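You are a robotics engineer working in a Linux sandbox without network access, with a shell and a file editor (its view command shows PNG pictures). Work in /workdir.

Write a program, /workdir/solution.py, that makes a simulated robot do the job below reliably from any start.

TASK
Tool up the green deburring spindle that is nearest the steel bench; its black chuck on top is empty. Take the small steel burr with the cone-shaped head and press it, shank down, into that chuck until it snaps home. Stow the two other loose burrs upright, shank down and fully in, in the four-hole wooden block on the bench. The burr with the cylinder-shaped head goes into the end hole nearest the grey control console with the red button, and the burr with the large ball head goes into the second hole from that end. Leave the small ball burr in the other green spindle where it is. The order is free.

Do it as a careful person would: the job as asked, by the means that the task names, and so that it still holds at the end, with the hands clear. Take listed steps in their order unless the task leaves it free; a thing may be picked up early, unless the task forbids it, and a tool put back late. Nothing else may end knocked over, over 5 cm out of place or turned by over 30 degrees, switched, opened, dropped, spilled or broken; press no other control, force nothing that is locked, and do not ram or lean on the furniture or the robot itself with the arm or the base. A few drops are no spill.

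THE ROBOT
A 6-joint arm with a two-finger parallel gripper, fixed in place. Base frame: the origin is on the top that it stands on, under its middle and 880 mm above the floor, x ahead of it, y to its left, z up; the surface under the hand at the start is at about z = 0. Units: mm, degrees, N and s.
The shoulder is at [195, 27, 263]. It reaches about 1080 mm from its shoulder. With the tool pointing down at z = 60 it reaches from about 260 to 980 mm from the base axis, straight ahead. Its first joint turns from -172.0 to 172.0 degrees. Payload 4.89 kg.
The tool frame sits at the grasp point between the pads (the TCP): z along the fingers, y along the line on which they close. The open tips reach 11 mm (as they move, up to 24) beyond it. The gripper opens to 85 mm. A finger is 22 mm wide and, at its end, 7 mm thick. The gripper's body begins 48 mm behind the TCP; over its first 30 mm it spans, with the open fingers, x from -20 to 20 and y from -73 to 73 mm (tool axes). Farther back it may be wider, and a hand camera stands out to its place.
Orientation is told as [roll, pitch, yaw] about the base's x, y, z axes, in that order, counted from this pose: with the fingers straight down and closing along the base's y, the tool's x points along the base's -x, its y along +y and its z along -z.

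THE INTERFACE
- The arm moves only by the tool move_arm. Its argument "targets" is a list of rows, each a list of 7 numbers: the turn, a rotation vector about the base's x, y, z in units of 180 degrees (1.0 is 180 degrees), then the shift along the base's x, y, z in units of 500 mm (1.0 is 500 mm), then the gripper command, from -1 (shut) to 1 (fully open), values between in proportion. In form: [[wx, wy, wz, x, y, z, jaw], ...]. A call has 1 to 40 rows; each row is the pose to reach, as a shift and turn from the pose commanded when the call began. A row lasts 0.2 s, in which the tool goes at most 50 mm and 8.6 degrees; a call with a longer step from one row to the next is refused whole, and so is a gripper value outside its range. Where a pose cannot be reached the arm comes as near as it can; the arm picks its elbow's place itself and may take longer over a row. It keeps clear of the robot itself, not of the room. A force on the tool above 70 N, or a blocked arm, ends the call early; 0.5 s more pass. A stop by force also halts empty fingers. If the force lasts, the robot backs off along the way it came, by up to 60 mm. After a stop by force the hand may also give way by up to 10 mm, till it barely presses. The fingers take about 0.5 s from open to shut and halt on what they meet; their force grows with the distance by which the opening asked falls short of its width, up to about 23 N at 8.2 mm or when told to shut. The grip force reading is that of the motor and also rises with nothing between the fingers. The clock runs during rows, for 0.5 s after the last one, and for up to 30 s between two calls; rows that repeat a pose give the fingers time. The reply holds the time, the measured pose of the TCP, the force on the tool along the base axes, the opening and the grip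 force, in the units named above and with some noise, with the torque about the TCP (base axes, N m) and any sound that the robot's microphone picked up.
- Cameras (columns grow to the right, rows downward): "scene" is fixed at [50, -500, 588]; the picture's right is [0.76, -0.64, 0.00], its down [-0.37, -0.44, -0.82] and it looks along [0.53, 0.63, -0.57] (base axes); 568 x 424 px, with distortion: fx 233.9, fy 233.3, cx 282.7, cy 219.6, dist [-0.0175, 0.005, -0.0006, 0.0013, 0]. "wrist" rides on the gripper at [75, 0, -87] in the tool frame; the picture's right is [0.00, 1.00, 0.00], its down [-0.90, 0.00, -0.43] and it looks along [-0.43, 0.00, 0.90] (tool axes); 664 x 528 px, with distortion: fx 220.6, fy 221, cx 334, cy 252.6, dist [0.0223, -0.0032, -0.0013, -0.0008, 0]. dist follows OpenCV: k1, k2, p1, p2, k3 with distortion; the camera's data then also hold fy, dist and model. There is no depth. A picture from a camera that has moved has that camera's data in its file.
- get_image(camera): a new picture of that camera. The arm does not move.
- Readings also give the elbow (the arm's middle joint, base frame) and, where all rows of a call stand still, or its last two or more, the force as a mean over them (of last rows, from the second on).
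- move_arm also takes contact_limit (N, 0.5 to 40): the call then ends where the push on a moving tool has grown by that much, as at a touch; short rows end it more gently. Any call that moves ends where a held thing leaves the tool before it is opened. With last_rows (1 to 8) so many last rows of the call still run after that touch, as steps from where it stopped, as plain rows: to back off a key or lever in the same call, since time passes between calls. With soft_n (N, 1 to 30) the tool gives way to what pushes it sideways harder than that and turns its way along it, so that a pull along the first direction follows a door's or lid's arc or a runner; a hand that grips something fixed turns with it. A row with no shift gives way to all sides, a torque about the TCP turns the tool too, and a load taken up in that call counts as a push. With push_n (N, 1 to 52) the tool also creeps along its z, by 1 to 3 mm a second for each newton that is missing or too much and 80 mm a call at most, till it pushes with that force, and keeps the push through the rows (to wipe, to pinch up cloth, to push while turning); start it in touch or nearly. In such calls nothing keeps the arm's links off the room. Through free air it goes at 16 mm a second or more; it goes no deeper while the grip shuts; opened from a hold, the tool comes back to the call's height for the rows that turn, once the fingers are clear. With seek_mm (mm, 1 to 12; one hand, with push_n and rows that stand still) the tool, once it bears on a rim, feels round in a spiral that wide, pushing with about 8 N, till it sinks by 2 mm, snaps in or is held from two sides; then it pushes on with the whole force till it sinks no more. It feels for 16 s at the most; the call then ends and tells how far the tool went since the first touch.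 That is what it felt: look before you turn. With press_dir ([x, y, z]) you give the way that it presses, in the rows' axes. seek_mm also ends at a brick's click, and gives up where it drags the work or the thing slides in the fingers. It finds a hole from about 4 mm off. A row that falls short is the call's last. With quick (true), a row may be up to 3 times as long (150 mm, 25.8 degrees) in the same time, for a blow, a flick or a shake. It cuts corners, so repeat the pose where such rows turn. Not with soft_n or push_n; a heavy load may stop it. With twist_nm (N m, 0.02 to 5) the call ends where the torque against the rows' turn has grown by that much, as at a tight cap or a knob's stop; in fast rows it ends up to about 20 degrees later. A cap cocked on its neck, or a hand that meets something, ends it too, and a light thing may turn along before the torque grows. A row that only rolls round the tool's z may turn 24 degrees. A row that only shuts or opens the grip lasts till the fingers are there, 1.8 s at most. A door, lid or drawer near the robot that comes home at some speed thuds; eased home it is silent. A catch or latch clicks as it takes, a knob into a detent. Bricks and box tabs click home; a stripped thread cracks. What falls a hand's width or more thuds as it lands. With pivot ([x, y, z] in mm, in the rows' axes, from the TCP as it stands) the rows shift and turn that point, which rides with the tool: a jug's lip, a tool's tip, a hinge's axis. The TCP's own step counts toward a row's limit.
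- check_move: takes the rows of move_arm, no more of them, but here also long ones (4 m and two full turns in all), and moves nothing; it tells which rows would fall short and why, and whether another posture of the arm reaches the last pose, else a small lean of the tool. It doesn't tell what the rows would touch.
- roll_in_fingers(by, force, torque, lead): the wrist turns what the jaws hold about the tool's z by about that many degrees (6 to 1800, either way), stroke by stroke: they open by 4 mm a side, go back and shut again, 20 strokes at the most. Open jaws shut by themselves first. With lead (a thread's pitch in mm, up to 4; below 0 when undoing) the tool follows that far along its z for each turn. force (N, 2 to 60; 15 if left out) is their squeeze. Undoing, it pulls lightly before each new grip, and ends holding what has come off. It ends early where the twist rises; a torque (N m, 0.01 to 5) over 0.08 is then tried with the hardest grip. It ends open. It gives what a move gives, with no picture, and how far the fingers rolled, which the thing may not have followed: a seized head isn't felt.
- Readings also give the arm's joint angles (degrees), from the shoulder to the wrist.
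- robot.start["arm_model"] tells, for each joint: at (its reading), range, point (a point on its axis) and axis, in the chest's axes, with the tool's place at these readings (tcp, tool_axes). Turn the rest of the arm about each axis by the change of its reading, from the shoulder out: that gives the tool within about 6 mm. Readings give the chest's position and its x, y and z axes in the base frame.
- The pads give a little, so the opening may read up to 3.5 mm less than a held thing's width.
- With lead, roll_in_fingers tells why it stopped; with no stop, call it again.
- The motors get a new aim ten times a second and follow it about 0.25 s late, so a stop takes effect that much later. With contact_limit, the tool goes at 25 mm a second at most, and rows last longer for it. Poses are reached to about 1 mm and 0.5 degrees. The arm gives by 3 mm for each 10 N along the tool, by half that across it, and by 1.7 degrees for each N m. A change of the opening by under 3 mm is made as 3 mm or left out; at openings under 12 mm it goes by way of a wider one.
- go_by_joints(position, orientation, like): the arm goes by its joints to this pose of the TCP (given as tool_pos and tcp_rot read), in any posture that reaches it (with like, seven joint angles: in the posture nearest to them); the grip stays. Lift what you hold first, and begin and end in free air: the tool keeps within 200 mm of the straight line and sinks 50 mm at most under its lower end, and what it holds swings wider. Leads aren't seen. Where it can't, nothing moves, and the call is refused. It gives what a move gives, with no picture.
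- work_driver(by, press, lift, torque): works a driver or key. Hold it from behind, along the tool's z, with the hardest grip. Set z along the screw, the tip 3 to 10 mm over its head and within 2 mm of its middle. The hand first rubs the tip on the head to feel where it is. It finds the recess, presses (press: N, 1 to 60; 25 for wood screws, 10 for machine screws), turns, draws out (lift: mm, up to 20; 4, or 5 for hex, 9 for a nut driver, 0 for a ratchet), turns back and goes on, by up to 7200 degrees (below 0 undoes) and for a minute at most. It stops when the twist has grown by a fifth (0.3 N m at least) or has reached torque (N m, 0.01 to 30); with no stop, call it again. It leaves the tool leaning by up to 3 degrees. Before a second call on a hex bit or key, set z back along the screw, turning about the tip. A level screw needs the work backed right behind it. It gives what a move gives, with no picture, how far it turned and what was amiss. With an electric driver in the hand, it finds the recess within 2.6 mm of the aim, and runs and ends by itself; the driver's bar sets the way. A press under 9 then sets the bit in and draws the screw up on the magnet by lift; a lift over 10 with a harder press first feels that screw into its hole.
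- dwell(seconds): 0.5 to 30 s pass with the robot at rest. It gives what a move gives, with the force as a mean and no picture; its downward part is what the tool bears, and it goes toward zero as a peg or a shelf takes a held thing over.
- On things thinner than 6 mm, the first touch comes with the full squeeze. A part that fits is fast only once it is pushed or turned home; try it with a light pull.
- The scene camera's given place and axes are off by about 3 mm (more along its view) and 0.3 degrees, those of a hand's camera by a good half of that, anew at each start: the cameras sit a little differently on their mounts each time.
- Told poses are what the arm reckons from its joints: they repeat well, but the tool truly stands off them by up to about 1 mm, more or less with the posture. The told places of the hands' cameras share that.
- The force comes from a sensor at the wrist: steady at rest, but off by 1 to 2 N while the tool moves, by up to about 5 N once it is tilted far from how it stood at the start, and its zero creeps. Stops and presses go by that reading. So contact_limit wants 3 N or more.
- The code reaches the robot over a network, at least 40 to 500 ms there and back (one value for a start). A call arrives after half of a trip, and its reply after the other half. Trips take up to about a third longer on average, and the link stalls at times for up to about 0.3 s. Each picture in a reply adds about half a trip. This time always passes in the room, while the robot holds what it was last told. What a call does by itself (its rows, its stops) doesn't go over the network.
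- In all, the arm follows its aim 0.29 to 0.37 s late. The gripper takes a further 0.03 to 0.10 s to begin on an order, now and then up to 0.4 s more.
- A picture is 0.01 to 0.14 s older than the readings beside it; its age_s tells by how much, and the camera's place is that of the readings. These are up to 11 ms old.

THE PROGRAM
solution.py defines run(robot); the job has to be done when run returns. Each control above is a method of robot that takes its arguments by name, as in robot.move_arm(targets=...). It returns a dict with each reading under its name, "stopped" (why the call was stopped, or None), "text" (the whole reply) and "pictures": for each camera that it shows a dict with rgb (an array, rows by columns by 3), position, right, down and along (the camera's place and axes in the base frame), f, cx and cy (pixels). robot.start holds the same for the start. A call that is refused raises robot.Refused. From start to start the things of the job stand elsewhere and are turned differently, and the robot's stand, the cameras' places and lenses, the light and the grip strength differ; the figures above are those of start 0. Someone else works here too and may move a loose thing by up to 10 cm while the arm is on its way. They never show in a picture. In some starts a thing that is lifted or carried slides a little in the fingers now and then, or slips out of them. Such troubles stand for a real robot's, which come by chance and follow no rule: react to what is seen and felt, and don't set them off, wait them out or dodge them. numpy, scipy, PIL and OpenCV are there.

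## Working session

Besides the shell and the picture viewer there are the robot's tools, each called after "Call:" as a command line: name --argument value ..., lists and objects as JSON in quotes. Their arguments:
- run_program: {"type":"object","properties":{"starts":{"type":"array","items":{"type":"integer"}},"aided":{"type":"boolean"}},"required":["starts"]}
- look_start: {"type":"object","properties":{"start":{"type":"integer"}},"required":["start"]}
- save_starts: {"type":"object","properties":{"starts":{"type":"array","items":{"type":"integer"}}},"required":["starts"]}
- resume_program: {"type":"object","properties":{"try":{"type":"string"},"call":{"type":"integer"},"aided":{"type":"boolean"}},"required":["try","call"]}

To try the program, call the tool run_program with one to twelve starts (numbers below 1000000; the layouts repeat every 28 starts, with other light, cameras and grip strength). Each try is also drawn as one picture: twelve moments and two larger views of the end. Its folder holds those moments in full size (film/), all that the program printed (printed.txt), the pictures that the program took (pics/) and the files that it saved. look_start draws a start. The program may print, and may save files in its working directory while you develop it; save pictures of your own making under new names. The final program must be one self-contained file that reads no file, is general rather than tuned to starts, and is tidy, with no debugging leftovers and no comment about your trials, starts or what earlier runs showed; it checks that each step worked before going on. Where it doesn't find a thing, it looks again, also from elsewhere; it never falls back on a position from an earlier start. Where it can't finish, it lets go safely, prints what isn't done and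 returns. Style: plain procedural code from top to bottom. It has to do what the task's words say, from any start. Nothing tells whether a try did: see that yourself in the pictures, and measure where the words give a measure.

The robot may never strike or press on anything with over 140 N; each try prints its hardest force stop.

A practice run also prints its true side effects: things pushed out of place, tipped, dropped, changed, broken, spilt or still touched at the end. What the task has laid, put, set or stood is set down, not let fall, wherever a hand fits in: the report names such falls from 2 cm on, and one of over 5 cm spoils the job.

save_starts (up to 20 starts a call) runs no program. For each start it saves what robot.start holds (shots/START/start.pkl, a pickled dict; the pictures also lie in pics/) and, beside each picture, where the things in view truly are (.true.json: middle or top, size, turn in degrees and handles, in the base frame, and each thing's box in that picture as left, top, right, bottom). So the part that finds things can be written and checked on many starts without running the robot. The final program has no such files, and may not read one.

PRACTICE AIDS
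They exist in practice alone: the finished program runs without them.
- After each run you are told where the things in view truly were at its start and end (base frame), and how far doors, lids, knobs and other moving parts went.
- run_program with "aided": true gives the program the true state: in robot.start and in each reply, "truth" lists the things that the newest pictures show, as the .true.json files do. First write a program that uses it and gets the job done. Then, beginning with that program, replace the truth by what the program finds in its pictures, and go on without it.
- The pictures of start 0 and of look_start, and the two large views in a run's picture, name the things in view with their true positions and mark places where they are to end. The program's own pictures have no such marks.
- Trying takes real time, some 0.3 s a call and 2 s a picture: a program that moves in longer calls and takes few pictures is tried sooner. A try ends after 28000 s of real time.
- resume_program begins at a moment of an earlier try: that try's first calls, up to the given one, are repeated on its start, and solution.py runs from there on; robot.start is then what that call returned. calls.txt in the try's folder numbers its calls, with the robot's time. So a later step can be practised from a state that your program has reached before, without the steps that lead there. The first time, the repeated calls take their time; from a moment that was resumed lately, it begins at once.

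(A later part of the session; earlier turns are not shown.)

View /tmp/a.png

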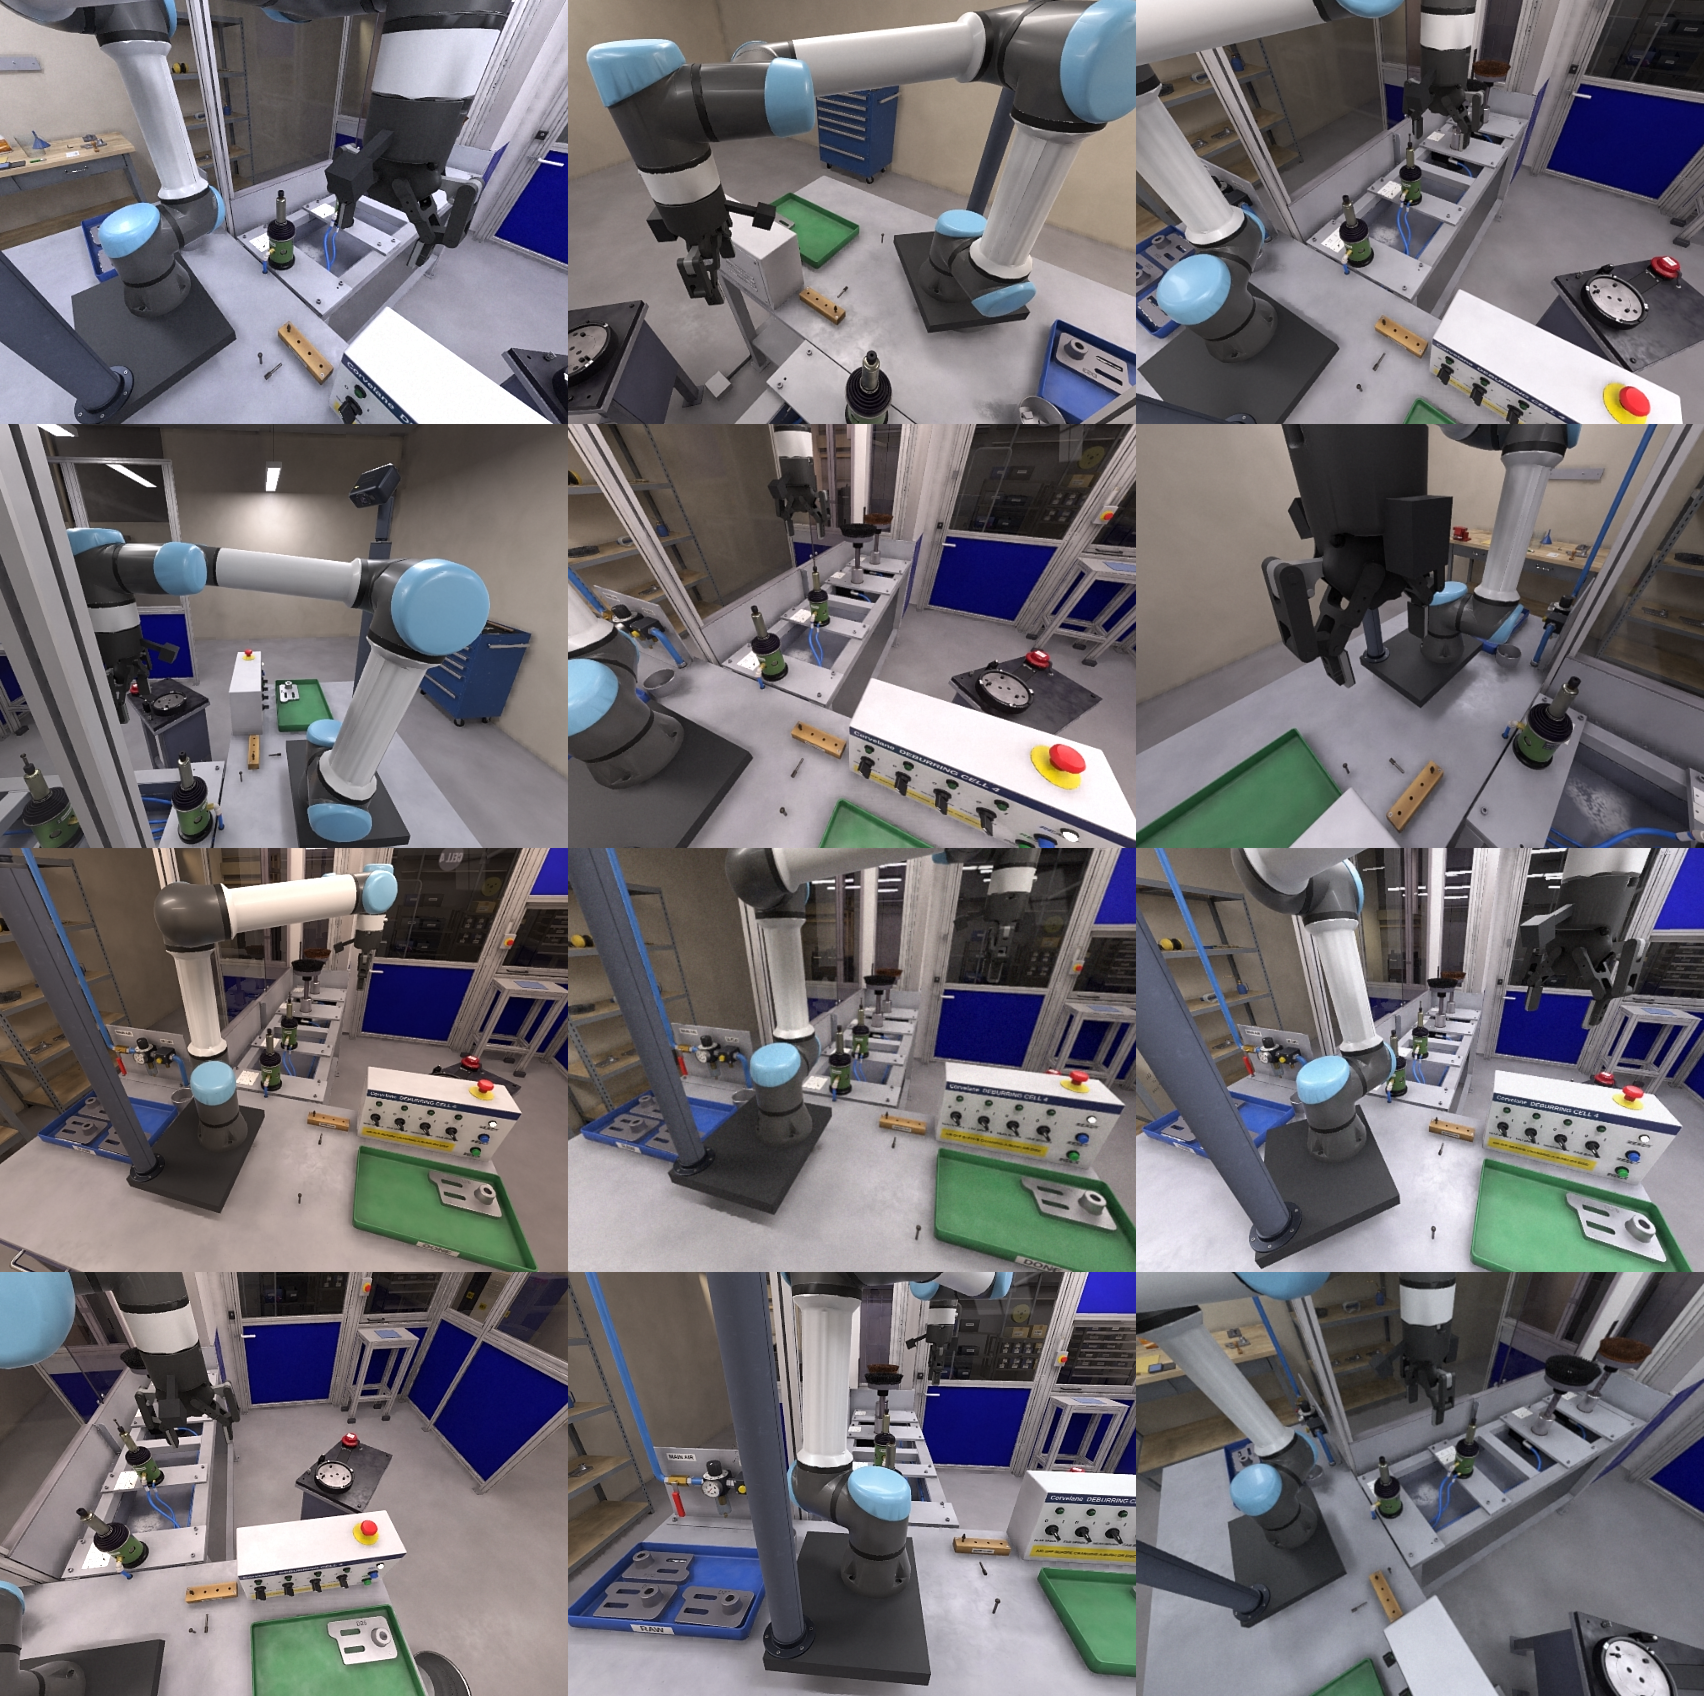

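View /tmp/b.png

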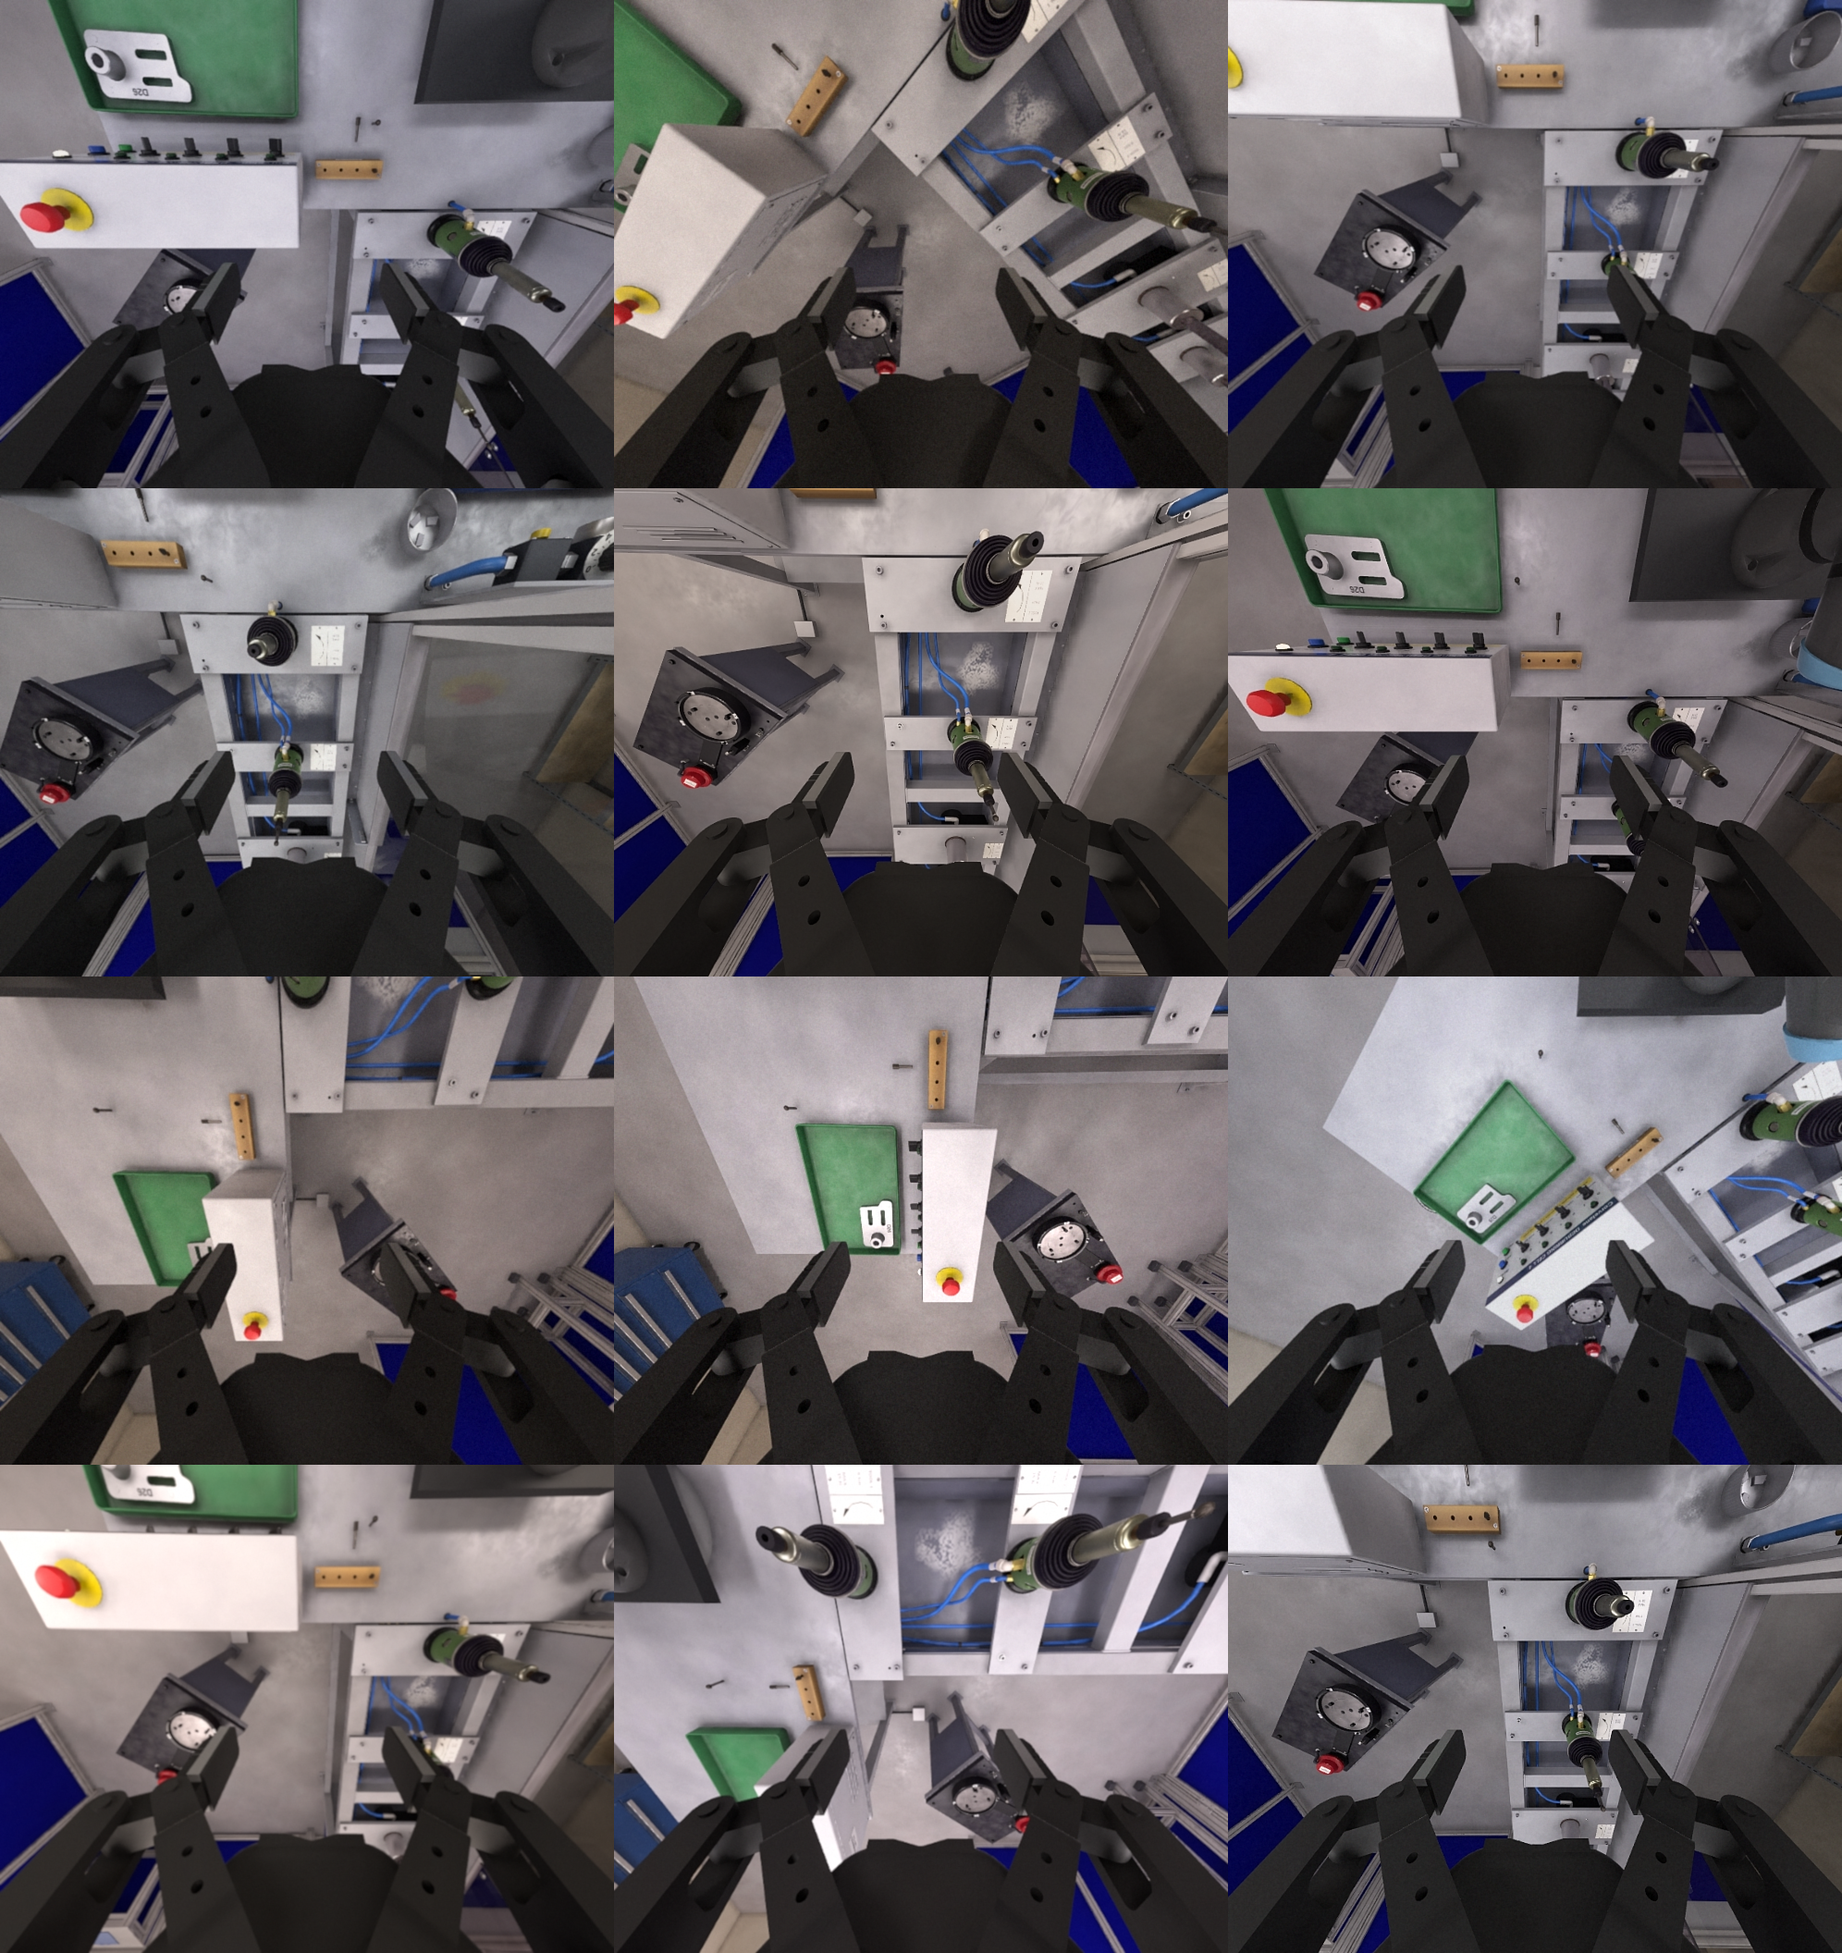

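```bash
cd /workdir; mkdir -p dev; cat > dev/base.py <<'E'
import numpy as np, cv2
from scipy.spatial.transform import Rotation as Rot
R0=np.diag([-1.,1.,-1.])
S={}
def rv(v): return Rot.from_rotvec(np.radians(v)).as_matrix()
def note(r):
    S['r']=r; S['p']=np.array(r['tool_pos'],float); S['R']=Rot.from_euler('xyz',r['tcp_rot'],degrees=True).as_matrix()@R0
    return r
def go(robot,p,R=None,jaw=None,step=40,turn=7,hold=0,**kw):
    if jaw is not None: S['jaw']=jaw
    R=S['R'] if R is None else R
    for _ in range(4):
        d=np.array(p,float)-S['p']; w=np.degrees(Rot.from_matrix(R@S['R'].T).as_rotvec())
        n=max(1,int(np.ceil(max(np.linalg.norm(d)/step,np.linalg.norm(w)/turn))))
        m=min(n,40-hold)
        rows=[[*(w*i/n/180),*(d*i/n/500),S['jaw']] for i in range(1,m+1)]
        rows+=[rows[-1]]*hold
        r=note(robot.move_arm(targets=[list(map(float,x)) for x in rows],**kw))
        if m==n or r['stopped']: break
    return r
def ori(yaw,pitch=0,roll=0):
    # pitch>0: fingers swing away from the camera side (camera goes underneath)
    return rv([0,0,yaw])@rv([0,-pitch,0])@rv([roll,0,0])@R0
E
cat > dev/e1.py <<'E'
def run(robot):
    note(robot.start); S['jaw']=1
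    def snap(p,R,**k):
        r=go(robot,p,R,**k); print(p,r['text'],list(r.get('pictures',{}).keys()))
        r=robot.get_image(camera='wrist'); print(r.keys(), r['text'])
    snap([230,-290,330],ori(0))
    snap([230,-290,200],ori(0))
    snap([230,-290,100],ori(0))
    snap([200,-290,70],ori(0))
    snap([270,-290,85],ori(0))
    snap([240,-290,75],ori(0,25))
    snap([240,-290,200],ori(0))
    snap([240,-290,380],ori(0))
    snap([428,-44,380],ori(0))
    snap([428,-44,320],ori(0))
    snap([458,-44,320],ori(0))
    robot.get_image(camera='scene')
    go(robot,[428,-44,330],jaw=-1,hold=4); r=robot.get_image(camera='wrist')
    print(robot.check_move(targets=[[0,0,0,0,-.2,0,1]]))
E
cat dev/base.py dev/e1.py > solution.py
```

```text
(no output)
```

Call:
run_program --starts '[0]' --aided true

```text
start 0: the program ran to its end; ended at 19 s after 26 calls; force stops 0; side effects: none; picture: runs/004_start0/film.png
truly, at the start (base frame, mm): near spindle chuck middle [428.0, -44.0, 273.0], turned to 0.0 degrees (shut 0.0, open 360.0); cylinder burr middle [189.0, -300.0, 4.0], turned -90.0 degrees; fourth burr hole top [270.0, -369.0, 8.0], turned -90.0 degrees; large ball burr middle [178.0, -267.0, 23.0], turned 109.0 degrees; third burr hole top [270.0, -333.0, 8.0], turned -90.0 degrees; near spindle switch middle [219.0, -465.0, 110.0], turned to 0.0 degrees (shut 0.0, open 80.0); far spindle switch middle [219.0, -540.0, 110.0], turned to 0.0 degrees (shut 0.0, open 80.0); near brush switch middle [219.0, -615.0, 110.0], turned to 0.0 degrees (shut 0.0, open 80.0); console emergency stop button middle [300.0, -750.0, 250.0], slid to 0.0 (shut 0.0, open 6.0); cone burr middle [270.0, -261.0, 33.0], turned -90.0 degrees; far brush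 switch middle [219.0, -690.0, 110.0], turned to 0.0 degrees (shut 0.0, open 80.0); near spindle nose middle [428.0, -44.0, 204.0], turned to 0.0 degrees (shut -4.0, open 4.0)
truly, at the end (base frame, mm): near spindle chuck middle [428.0, -44.0, 273.0], turned to 0.0 degrees (shut 0.0, open 360.0); cylinder burr middle [189.0, -300.0, 4.0], turned -90.0 degrees; fourth burr hole top [270.0, -369.0, 8.0], turned -90.0 degrees; large ball burr middle [178.0, -267.0, 23.0], turned 109.0 degrees; third burr hole top [270.0, -333.0, 8.0], turned -90.0 degrees; near spindle nose middle [428.0, -44.0, 204.0], turned to 0.0 degrees (shut -4.0, open 4.0); far spindle chuck middle [780.0, -35.0, 267.0], turned to 0.0 degrees (shut 0.0, open 360.0); far spindle nose middle [780.0, -35.0, 201.0], turned to 0.0 degrees (shut -4.0, open 4.0); cone burr middle [270.0, -261.0, 33.0], turned -90.0 degrees
truly, parts that move: near spindle chuck turns from 0 (shut) to 360 (open) degrees: 0 at the start, 0 to 0 on the way, 0 at the end; near spindle switch turns from 0 (shut) to 80 (open) degrees: 0 at the start, 0 to 0 on the way, 0 at the end; far spindle switch turns from 0 (shut) to 80 (open) degrees: 0 at the start, 0 to 0 on the way, 0 at the end; near brush switch turns from 0 (shut) to 80 (open) degrees: 0 at the start, 0 to 0 on the way, 0 at the end; console emergency stop button slides from 0 (shut) to 6 (open) mm: 0 at the start, 0 to 0 on the way, 0 at the end; far brush switch turns from 0 (shut) to 80 (open) degrees: 0 at the start, 0 to 0 on the way, 0 at the end; near spindle nose turns from -4 (shut) to 4 (open) degrees: 0 at the start, 0 to 0 on the way, 0 at the end; far spindle nose turns from -4 (shut) to 4 (open) degrees: 0 at the start, 0 to 0 on the way,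 0 at the end
dict_keys(['stopped', 'text', 'taken', 'truth', 'pictures']) taken
[428, -44, 320] time: 15.6
tool_pos: [428.0, -44.3, 319.7]
tcp_rot: [0.5, -0.1, -0.3]
wrist_force: [-0.3, -0.1, 0.6]
wrist_torque: [0.01, -0.06, 0.0]
gripper_width: 85.1
gripper_force: 0.1
joint angles: [-28.4, -18.1, 0.0, 123.7, 105.4, 89.5, -28.1]
elbow: [-52.8, 69.0, 666.9]
joints allow a turn about the tool's z of: [200.0, -140.0]
chest position: [-0.1, -0.0, 263.0]
chest axes: [[1.0, 0.0, 0.0], [0.0, 1.0, 0.0], [0.0, 0.0, 1.0]] []
dict_keys(['stopped', 'text', 'taken', 'truth', 'pictures']) taken
[458, -44, 320] time: 16.6
tool_pos: [458.0, -43.3, 319.8]
tcp_rot: [0.1, 0.3, 0.1]
wrist_force: [-0.4, -0.1, 0.3]
wrist_torque: [0.02, -0.08, 0.0]
gripper_width: 85.1
gripper_force: 0.1
joint angles: [-25.8, -13.1, 0.0, 120.1, 106.7, 90.0, -25.9]
elbow: [-24.1, 48.0, 677.0]
joints allow a turn about the tool's z of: [200.0, -150.0]
chest position: [-0.1, -0.0, 263.0]
chest axes: [[1.0, 0.0, 0.0], [0.0, 1.0, 0.0], [0.0, 0.0, 1.0]] []
dict_keys(['stopped', 'text', 'taken', 'truth', 'pictures']) taken
{'stopped': None, 'text': 'every row is in reach', 'every row is in reach': '', 'truth': [{'name': 'near spindle chuck', 'centre': [428.0, -44.0, 273.0], 'moves': 'turns', 'axis': [0.0, 0.0, 1.0], 'pivot': [428.0, -44.0, 282.0], 'now': 0.0, 'shut_open': [0.0, 360.0]}, {'name': 'cylinder burr', 'centre': [189.0, -300.0, 4.0], 'size': [10.0, 10.0, 48.0], 'yaw': -90.0, 'tilt': 87, 'foot_top_z': [-2.0, 10.0]}, {'name': 'fourth burr hole', 'top': [270.0, -369.0, 8.0], 'size': [8.0, 8.0], 'yaw': -90.0}, {'name': 'large ball burr', 'centre': [178.0, -267.0, 23.0], 'size': [11.0, 11.0, 45.0], 'yaw': 109.0, 'tilt': 0, 'foot_top_z': [0.0, 45.0]}, {'name': 'third burr hole', 'top': [270.0, -333.0, 8.0], 'size':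 [8.0, 8.0], 'yaw': -90.0}, {'name': 'near spindle nose', 'centre': [428.0, -44.0, 204.0], 'moves': 'turns', 'axis': [1.0, 0.0, 0.0], 'pivot': [428.0, -44.0, 145.0], 'now': 0.0, 'shut_open': [-4.0, 4.0]}, {'name': 'far spindle chuck', 'centre': [780.0, -35.0, 267.0], 'moves': 'turns', 'axis': [0.0, 0.0, 1.0], 'pivot': [780.0, -35.0, 276.0], 'now': 0.0, 'shut_open': [0.0, 360.0]}, {'name': 'far spindle nose', 'centre': [780.0, -35.0, 201.0], 'moves': 'turns', 'axis': [1.0, 0.0, 0.0], 'pivot': [780.0, -35.0, 145.0], 'now': 0.0, 'shut_open': [-4.0, 4.0]}, {'name': 'cone burr', 'centre': [270.0, -261.0, 33.0], 'size': [11.0, 11.0, 50.0], 'yaw': -90.0, 'tilt': 0, 'foot_top_z': [8.0, 58.0]}], 'pictures': {}}
```

```bash
cd /workdir; ls runs/004_start0 runs/004_start0/pics; grep -E "tool_pos|tcp_rot|time" runs/004_start0/printed.txt; cat runs/004_start0/calls.txt | head -30; cat > mont.py <<'E'
import sys,cv2,numpy as np
out=sys.argv[1]; cols=int(sys.argv[2]); k=float(sys.argv[3]); fs=sys.argv[4:]
ims=[]
for f in fs:
    box=None
    if ':' in f: f,b=f.split(':'); box=list(map(int,b.split(',')))
    im=cv2.imread(f)
    if box: im=im[box[1]:box[3],box[0]:box[2]]
    ims.append(cv2.resize(im,None,fx=k,fy=k,interpolation=cv2.INTER_CUBIC if k>1 else cv2.INTER_AREA))
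H=max(i.shape[0] for i in ims);W=max(i.shape[1] for i in ims)
ims=[cv2.copyMakeBorder(i,0,H-i.shape[0],0,W-i.shape[1],cv2.BORDER_CONSTANT) for i in ims]
while len(ims)%cols: ims.append(np.zeros_like(ims[0]))
cv2.imwrite(out,np.vstack([np.hstack(ims[i:i+cols]) for i in range(0,len(ims),cols)]))
E
```

```text
runs/004_start0:
calls.txt
film
film.png
pics
printed.txt
solution.py

runs/004_start0/pics:
000_scene.json
000_scene.png
000_wrist.json
000_wrist.png
002_wrist.json
002_wrist.png
004_wrist.json
004_wrist.png
006_wrist.json
006_wrist.png
009_wrist.json
009_wrist.png
011_wrist.json
011_wrist.png
013_wrist.json
013_wrist.png
015_wrist.json
015_wrist.png
018_wrist.json
018_wrist.png
020_wrist.json
020_wrist.png
022_wrist.json
022_wrist.png
024_wrist.json
024_wrist.png
025_scene.json
025_scene.png
027_wrist.json
027_wrist.png
[230, -290, 330] time: 1.5
tool_pos: [230.1, -290.2, 330.6]
tcp_rot: [-0.2, -0.1, 0.0]
[230, -290, 200] time: 3.1
tool_pos: [230.1, -289.9, 199.7]
tcp_rot: [0.3, 0.0, 0.0]
[230, -290, 100] time: 4.5
tool_pos: [229.9, -289.6, 100.0]
tcp_rot: [0.0, 0.1, 0.0]
[200, -290, 70] time: 5.8
tool_pos: [200.2, -290.2, 69.8]
tcp_rot: [0.0, 0.0, 0.0]
[270, -290, 85] time: 7.0
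tool_pos: [270.3, -289.6, 84.8]
tcp_rot: [-0.1, 0.2, 0.0]
[240, -290, 75] time: 8.6
tool_pos: [239.2, -290.6, 75.2]
tcp_rot: [-0.1, -25.2, 0.3]
[240, -290, 200] time: 10.2
tool_pos: [240.2, -290.0, 200.5]
tcp_rot: [-0.2, -0.3, -0.4]
[240, -290, 380] time: 12.0
tool_pos: [240.2, -289.6, 379.3]
tcp_rot: [-0.1, 0.1, 0.2]
[428, -44, 380] time: 14.4
tool_pos: [427.9, -44.3, 380.5]
tcp_rot: [-0.1, 0.2, 0.1]
[428, -44, 320] time: 15.6
tool_pos: [428.0, -44.3, 319.7]
tcp_rot: [0.5, -0.1, -0.3]
[458, -44, 320] time: 16.6
tool_pos: [458.0, -43.3, 319.8]
tcp_rot: [0.1, 0.3, 0.1]
1 1.5 s move_arm
2 1.6 s get_image
3 3.1 s move_arm
4 3.2 s get_image
5 4.5 s move_arm
6 4.6 s get_image
7 5.8 s move_arm
8 5.8 s get_image
9 7.0 s move_arm
10 7.0 s get_image
11 8.6 s move_arm
12 8.6 s get_image
13 10.2 s move_arm
14 10.2 s get_image
15 12.0 s move_arm
16 12.0 s get_image
17 14.4 s move_arm
18 14.4 s get_image
19 15.6 s move_arm
20 15.6 s get_image
21 16.6 s move_arm
22 16.6 s get_image
23 16.7 s get_image
24 18.5 s move_arm
25 18.5 s get_image
26 18.6 s check_move
```

```bash
cd /workdir/runs/004_start0/pics; python3 ../../../mont.py /tmp/a.png 2 1.3 004_wrist.png 006_wrist.png 011_wrist.png 013_wrist.png;  python3 ../../../mont.py /tmp/b.png 2 1.3 020_wrist.png 022_wrist.png 024_wrist.png 027_wrist.png
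```

```text
(no output)
```

View /tmp/a.png

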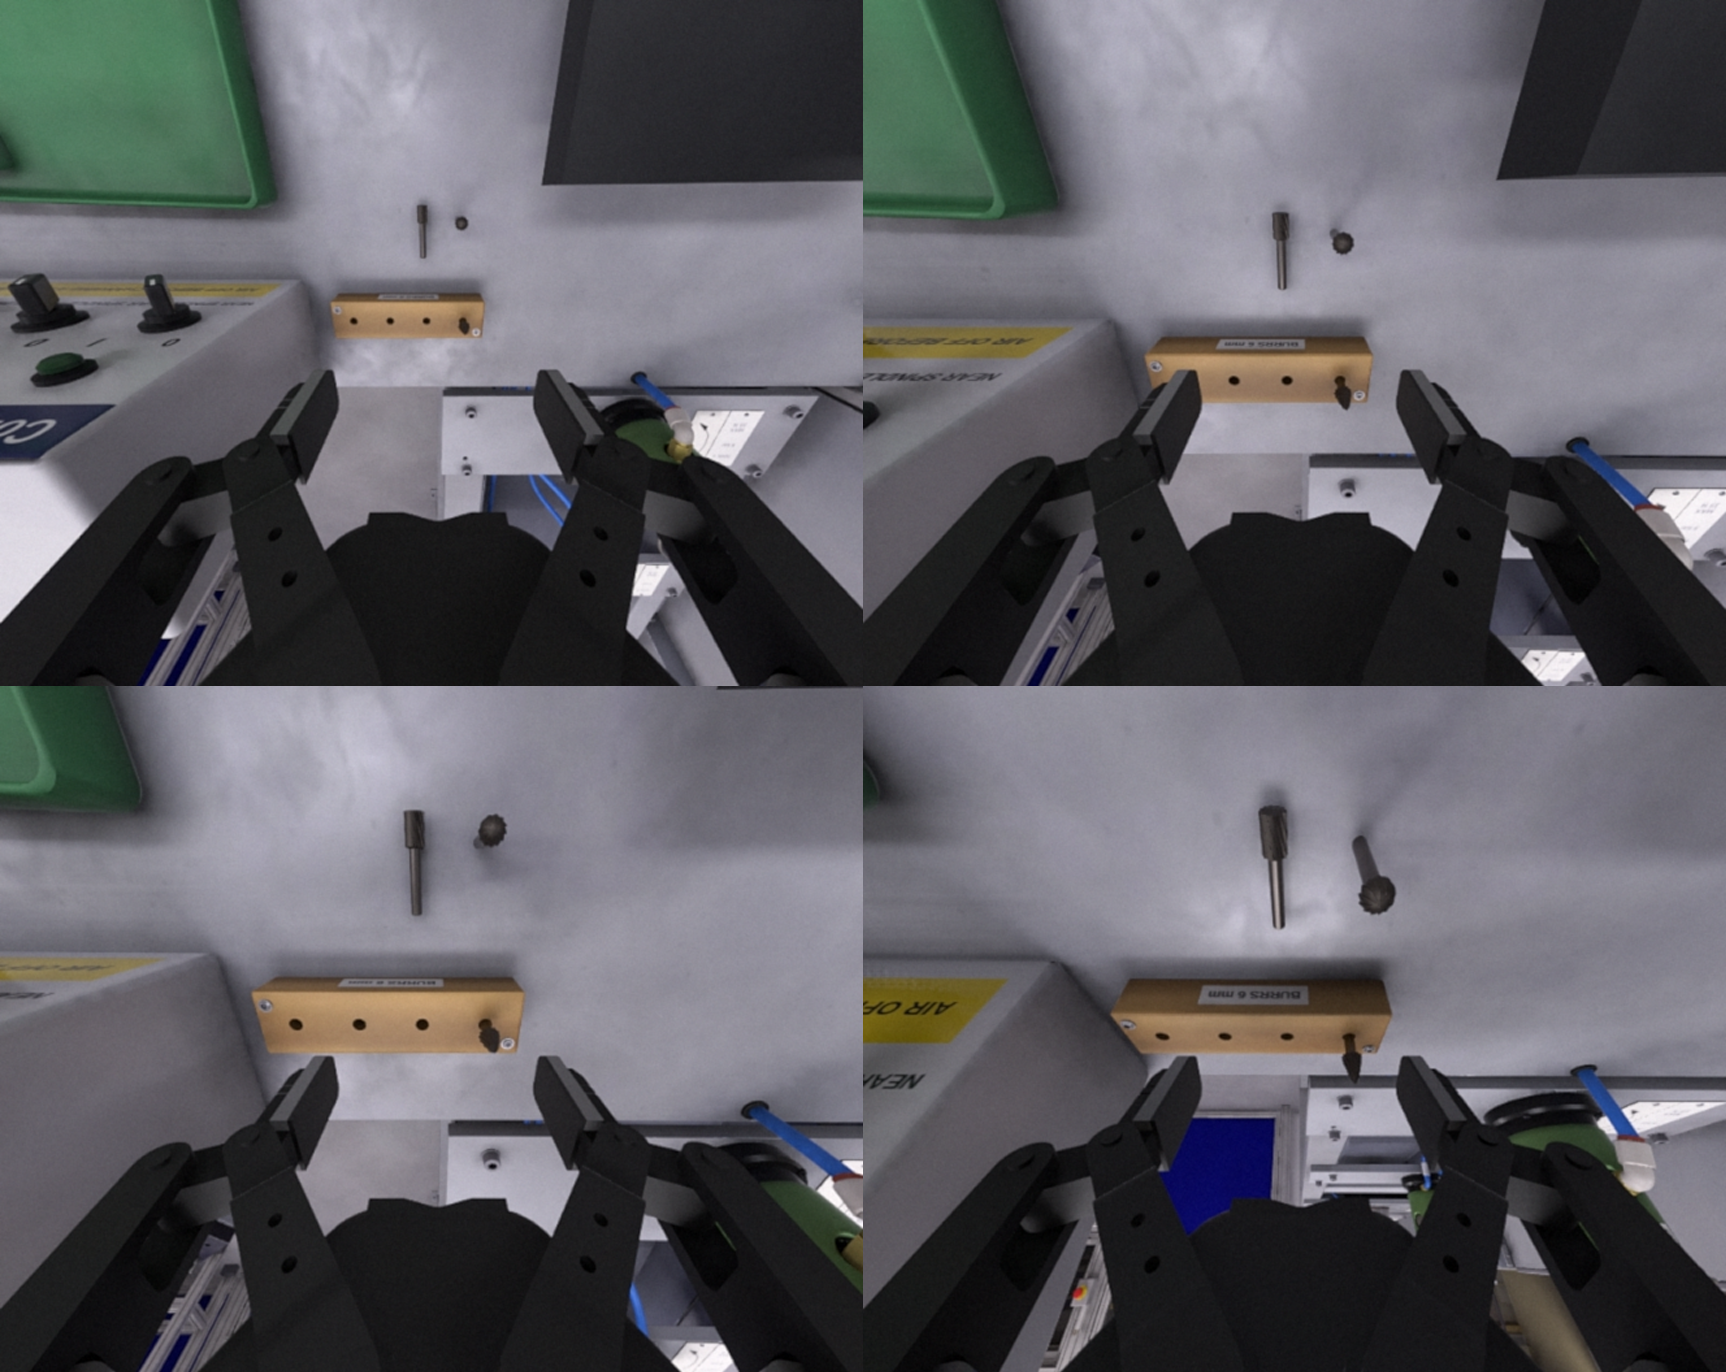

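View /tmp/b.png

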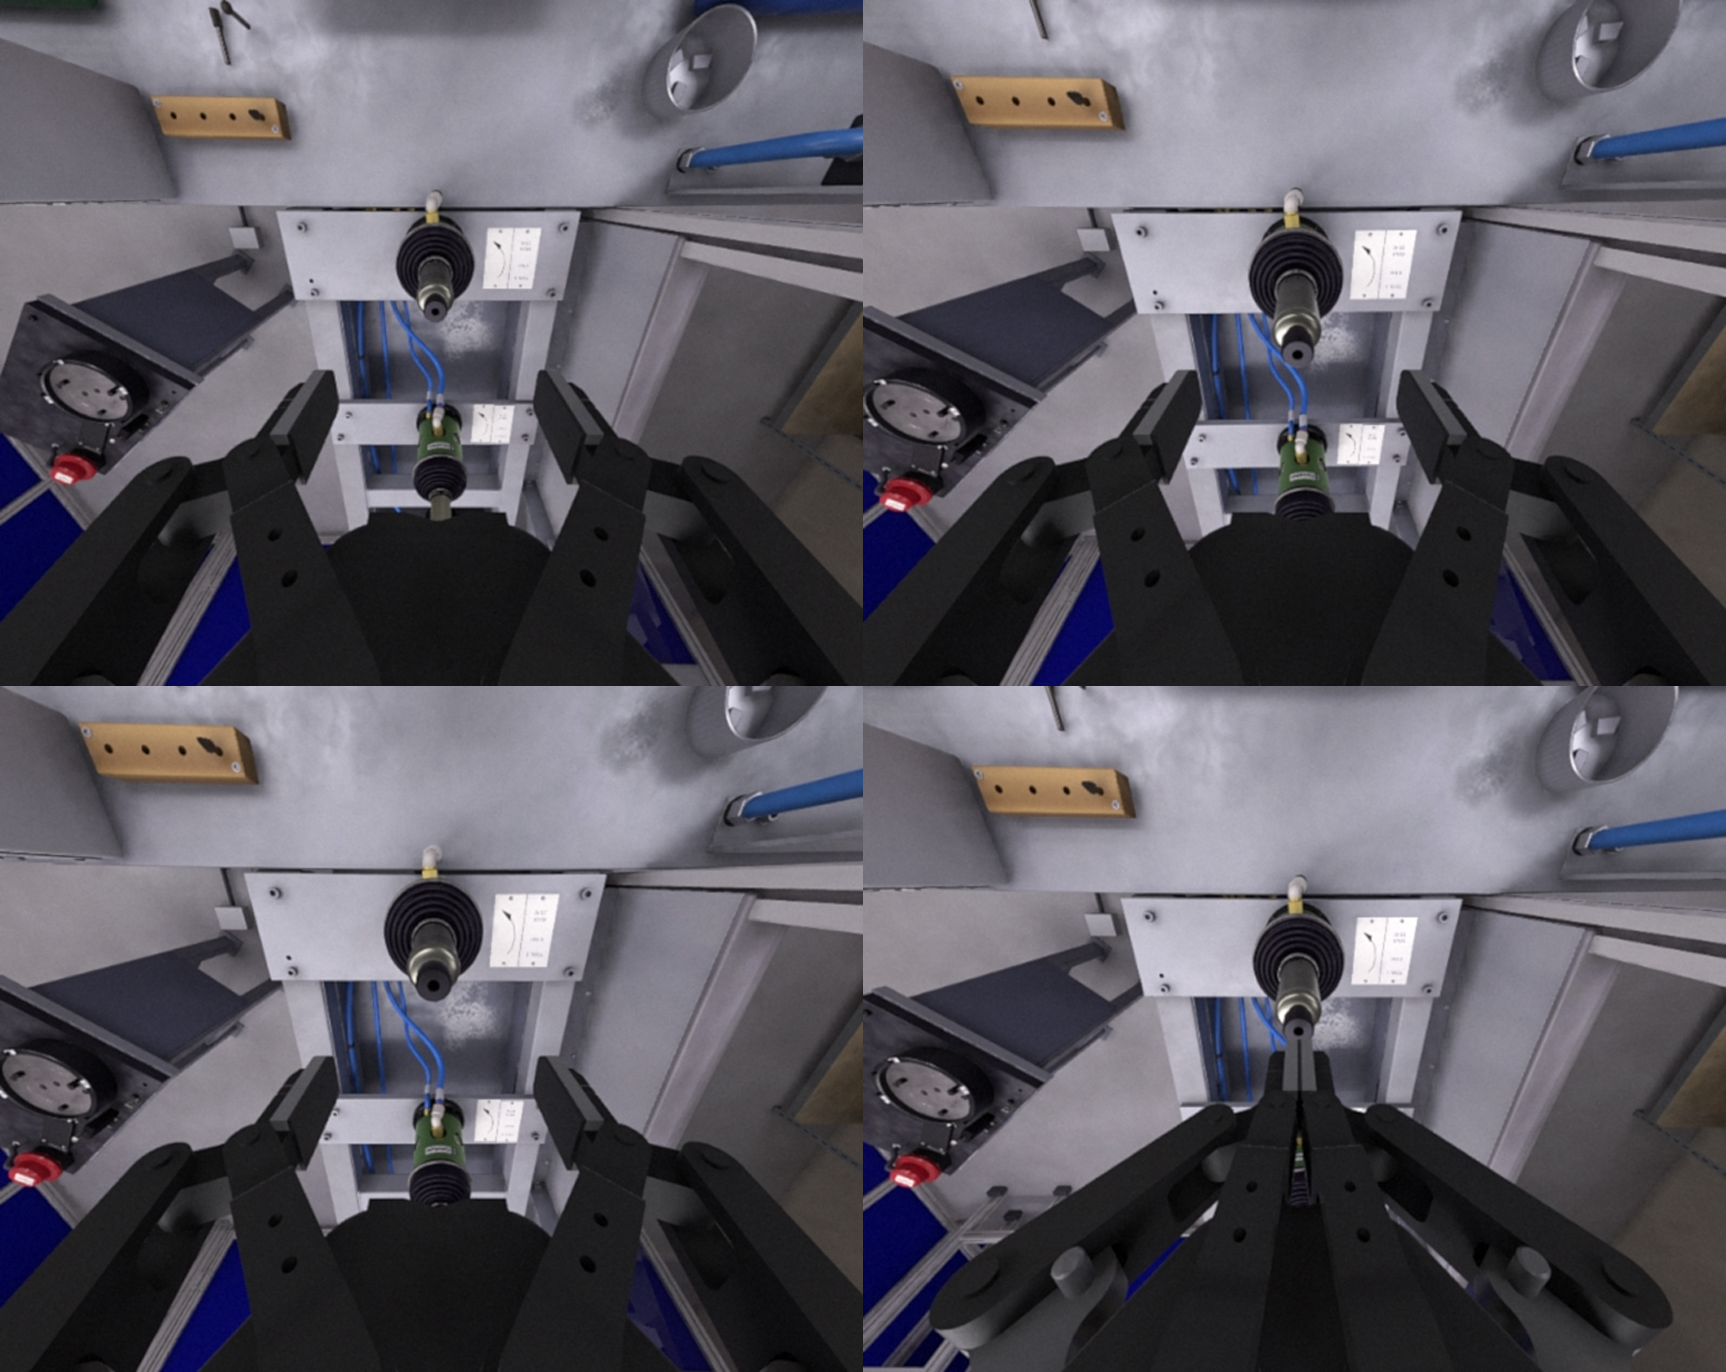

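```bash
cd /workdir; cat > dev/cam.py <<'E'
import numpy as np, cv2, json
def load(f):
    c=json.load(open(f.replace('.png','.json'))); c['rgb']=cv2.imread(f)[:,:,::-1].copy(); return c
def axes(c): return np.array([c['right'],c['down'],c['along']],float)
def K(c): return np.array([[c['f'],0,c['cx']],[0,c['fy'],c['cy']],[0,0,1.]])
def proj(c,P):
    P=np.asarray(P,float); q=(P-np.array(c['position']))@axes(c).T
    x,y=q[...,0]/q[...,2],q[...,1]/q[...,2]; k1,k2,p1,p2,k3=c['dist']; r=x*x+y*y; g=1+k1*r+k2*r*r+k3*r**3
    u=x*g+2*p1*x*y+p2*(r+2*x*x); v=y*g+p1*(r+2*y*y)+2*p2*x*y
    return np.stack([c['f']*u+c['cx'],c['fy']*v+c['cy']],-1)
def ray(c,uv):
    n=cv2.undistortPoints(np.array(uv,float).reshape(-1,1,2),K(c),np.array(c['dist'],float))[:,0]
    d=np.c_[n,np.ones(len(n))]@axes(c); return d/np.linalg.norm(d,axis=1)[:,None]
def onz(c,uv,z):
    d=ray(c,uv); p=np.array(c['position']); return p+d*((z-p[2])/d[:,2])[:,None]
def tri(obs):
    A=np.zeros((3,3));b=np.zeros(3)
    for c,uv in obs:
        d=ray(c,uv)[0];M=np.eye(3)-np.outer(d,d);A+=M;b+=M@np.array(c['position'])
    return np.linalg.solve(A,b)
def ortho(c,x0,x1,y0,y1,z,s,grid=50):
    X,Y=np.meshgrid(np.arange(x0,x1,s),np.arange(y0,y1,s),indexing='ij')
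    uv=proj(c,np.stack([X,Y,X*0+z],-1)).astype(np.float32)
    im=cv2.remap(c['rgb'][:,:,::-1].copy(),uv[...,0],uv[...,1],cv2.INTER_CUBIC)
    for x in range(int(np.ceil(x0/grid))*grid,x1,grid):
        cv2.line(im,(0,int((x-x0)/s)),(9999,int((x-x0)/s)),(0,255,255),1); cv2.putText(im,str(x),(0,int((x-x0)/s)-2),0,.4,(0,0,255))
    for y in range(int(np.ceil(y0/grid))*grid,y1,grid):
        cv2.line(im,(int((y-y0)/s),0),(int((y-y0)/s),9999),(0,255,255),1); cv2.putText(im,str(y),(int((y-y0)/s)+2,12),0,.4,(0,0,255))
    return im
E
python3 - <<'E'
import sys; sys.path.insert(0,'dev')
from cam import *
L=lambda n: load(f'runs/004_start0/pics/{n:03d}_wrist.png')
a=ortho(L(2),-150,450,-850,150,0,.8)
c=load('shots/0/pics/000_wrist.png')
b=ortho(c,150,450,-850,150,230,.8)
cv2.imwrite('/tmp/a.png',np.vstack([a,b]))
# holes
for n in (4,6,9,11,13,20,22):
    c=L(n); g=c['rgb'].astype(float).sum(2)
    out=[]
    for y in (-369,-333,-297):
        uv=proj(c,[270,y,30]); u,v=np.round(uv).astype(int)
        w=g[v-7:v+8,u-7:u+8]; m=np.clip(np.median(w)*.75-w,0,None); yy,xx=np.mgrid[-7:8,-7:8]
        out.append([u+(m*xx).sum()/m.sum(),v+(m*yy).sum()/m.sum()])
    print(n,onz(c,out,30)[:,:2].round(1).tolist(),onz(c,out,25)[:,:2].round(1).tolist())
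E
```

```text
4 [[268.6, -367.9], [268.6, -332.4], [268.7, -296.9]] [[270.9, -369.4], [270.9, -333.2], [270.9, -297.1]]
6 [[272.7, -365.6], [267.6, -331.5], [267.6, -296.4]] [[276.5, -368.0], [271.2, -332.8], [271.2, -296.6]]
9 [[274.7, -375.2], [266.0, -331.4], [265.9, -296.4]] [[280.6, -378.5], [271.5, -333.0], [271.5, -296.7]]
11 [[268.5, -366.5], [268.5, -331.4], [268.5, -296.3]] [[271.1, -369.2], [271.1, -332.9], [271.1, -296.5]]
13 [[266.6, -365.9], [266.5, -331.1], [266.5, -296.4]] [[273.7, -370.0], [273.6, -333.3], [273.6, -296.7]]
20 [[272.2, -364.7], [272.0, -328.6], [271.8, -293.0]] [[271.2, -368.4], [271.1, -331.8], [270.9, -295.9]]
22 [[271.8, -365.2], [271.8, -329.5], [271.8, -293.9]] [[270.7, -369.5], [270.7, -333.3], [270.7, -297.2]]
```

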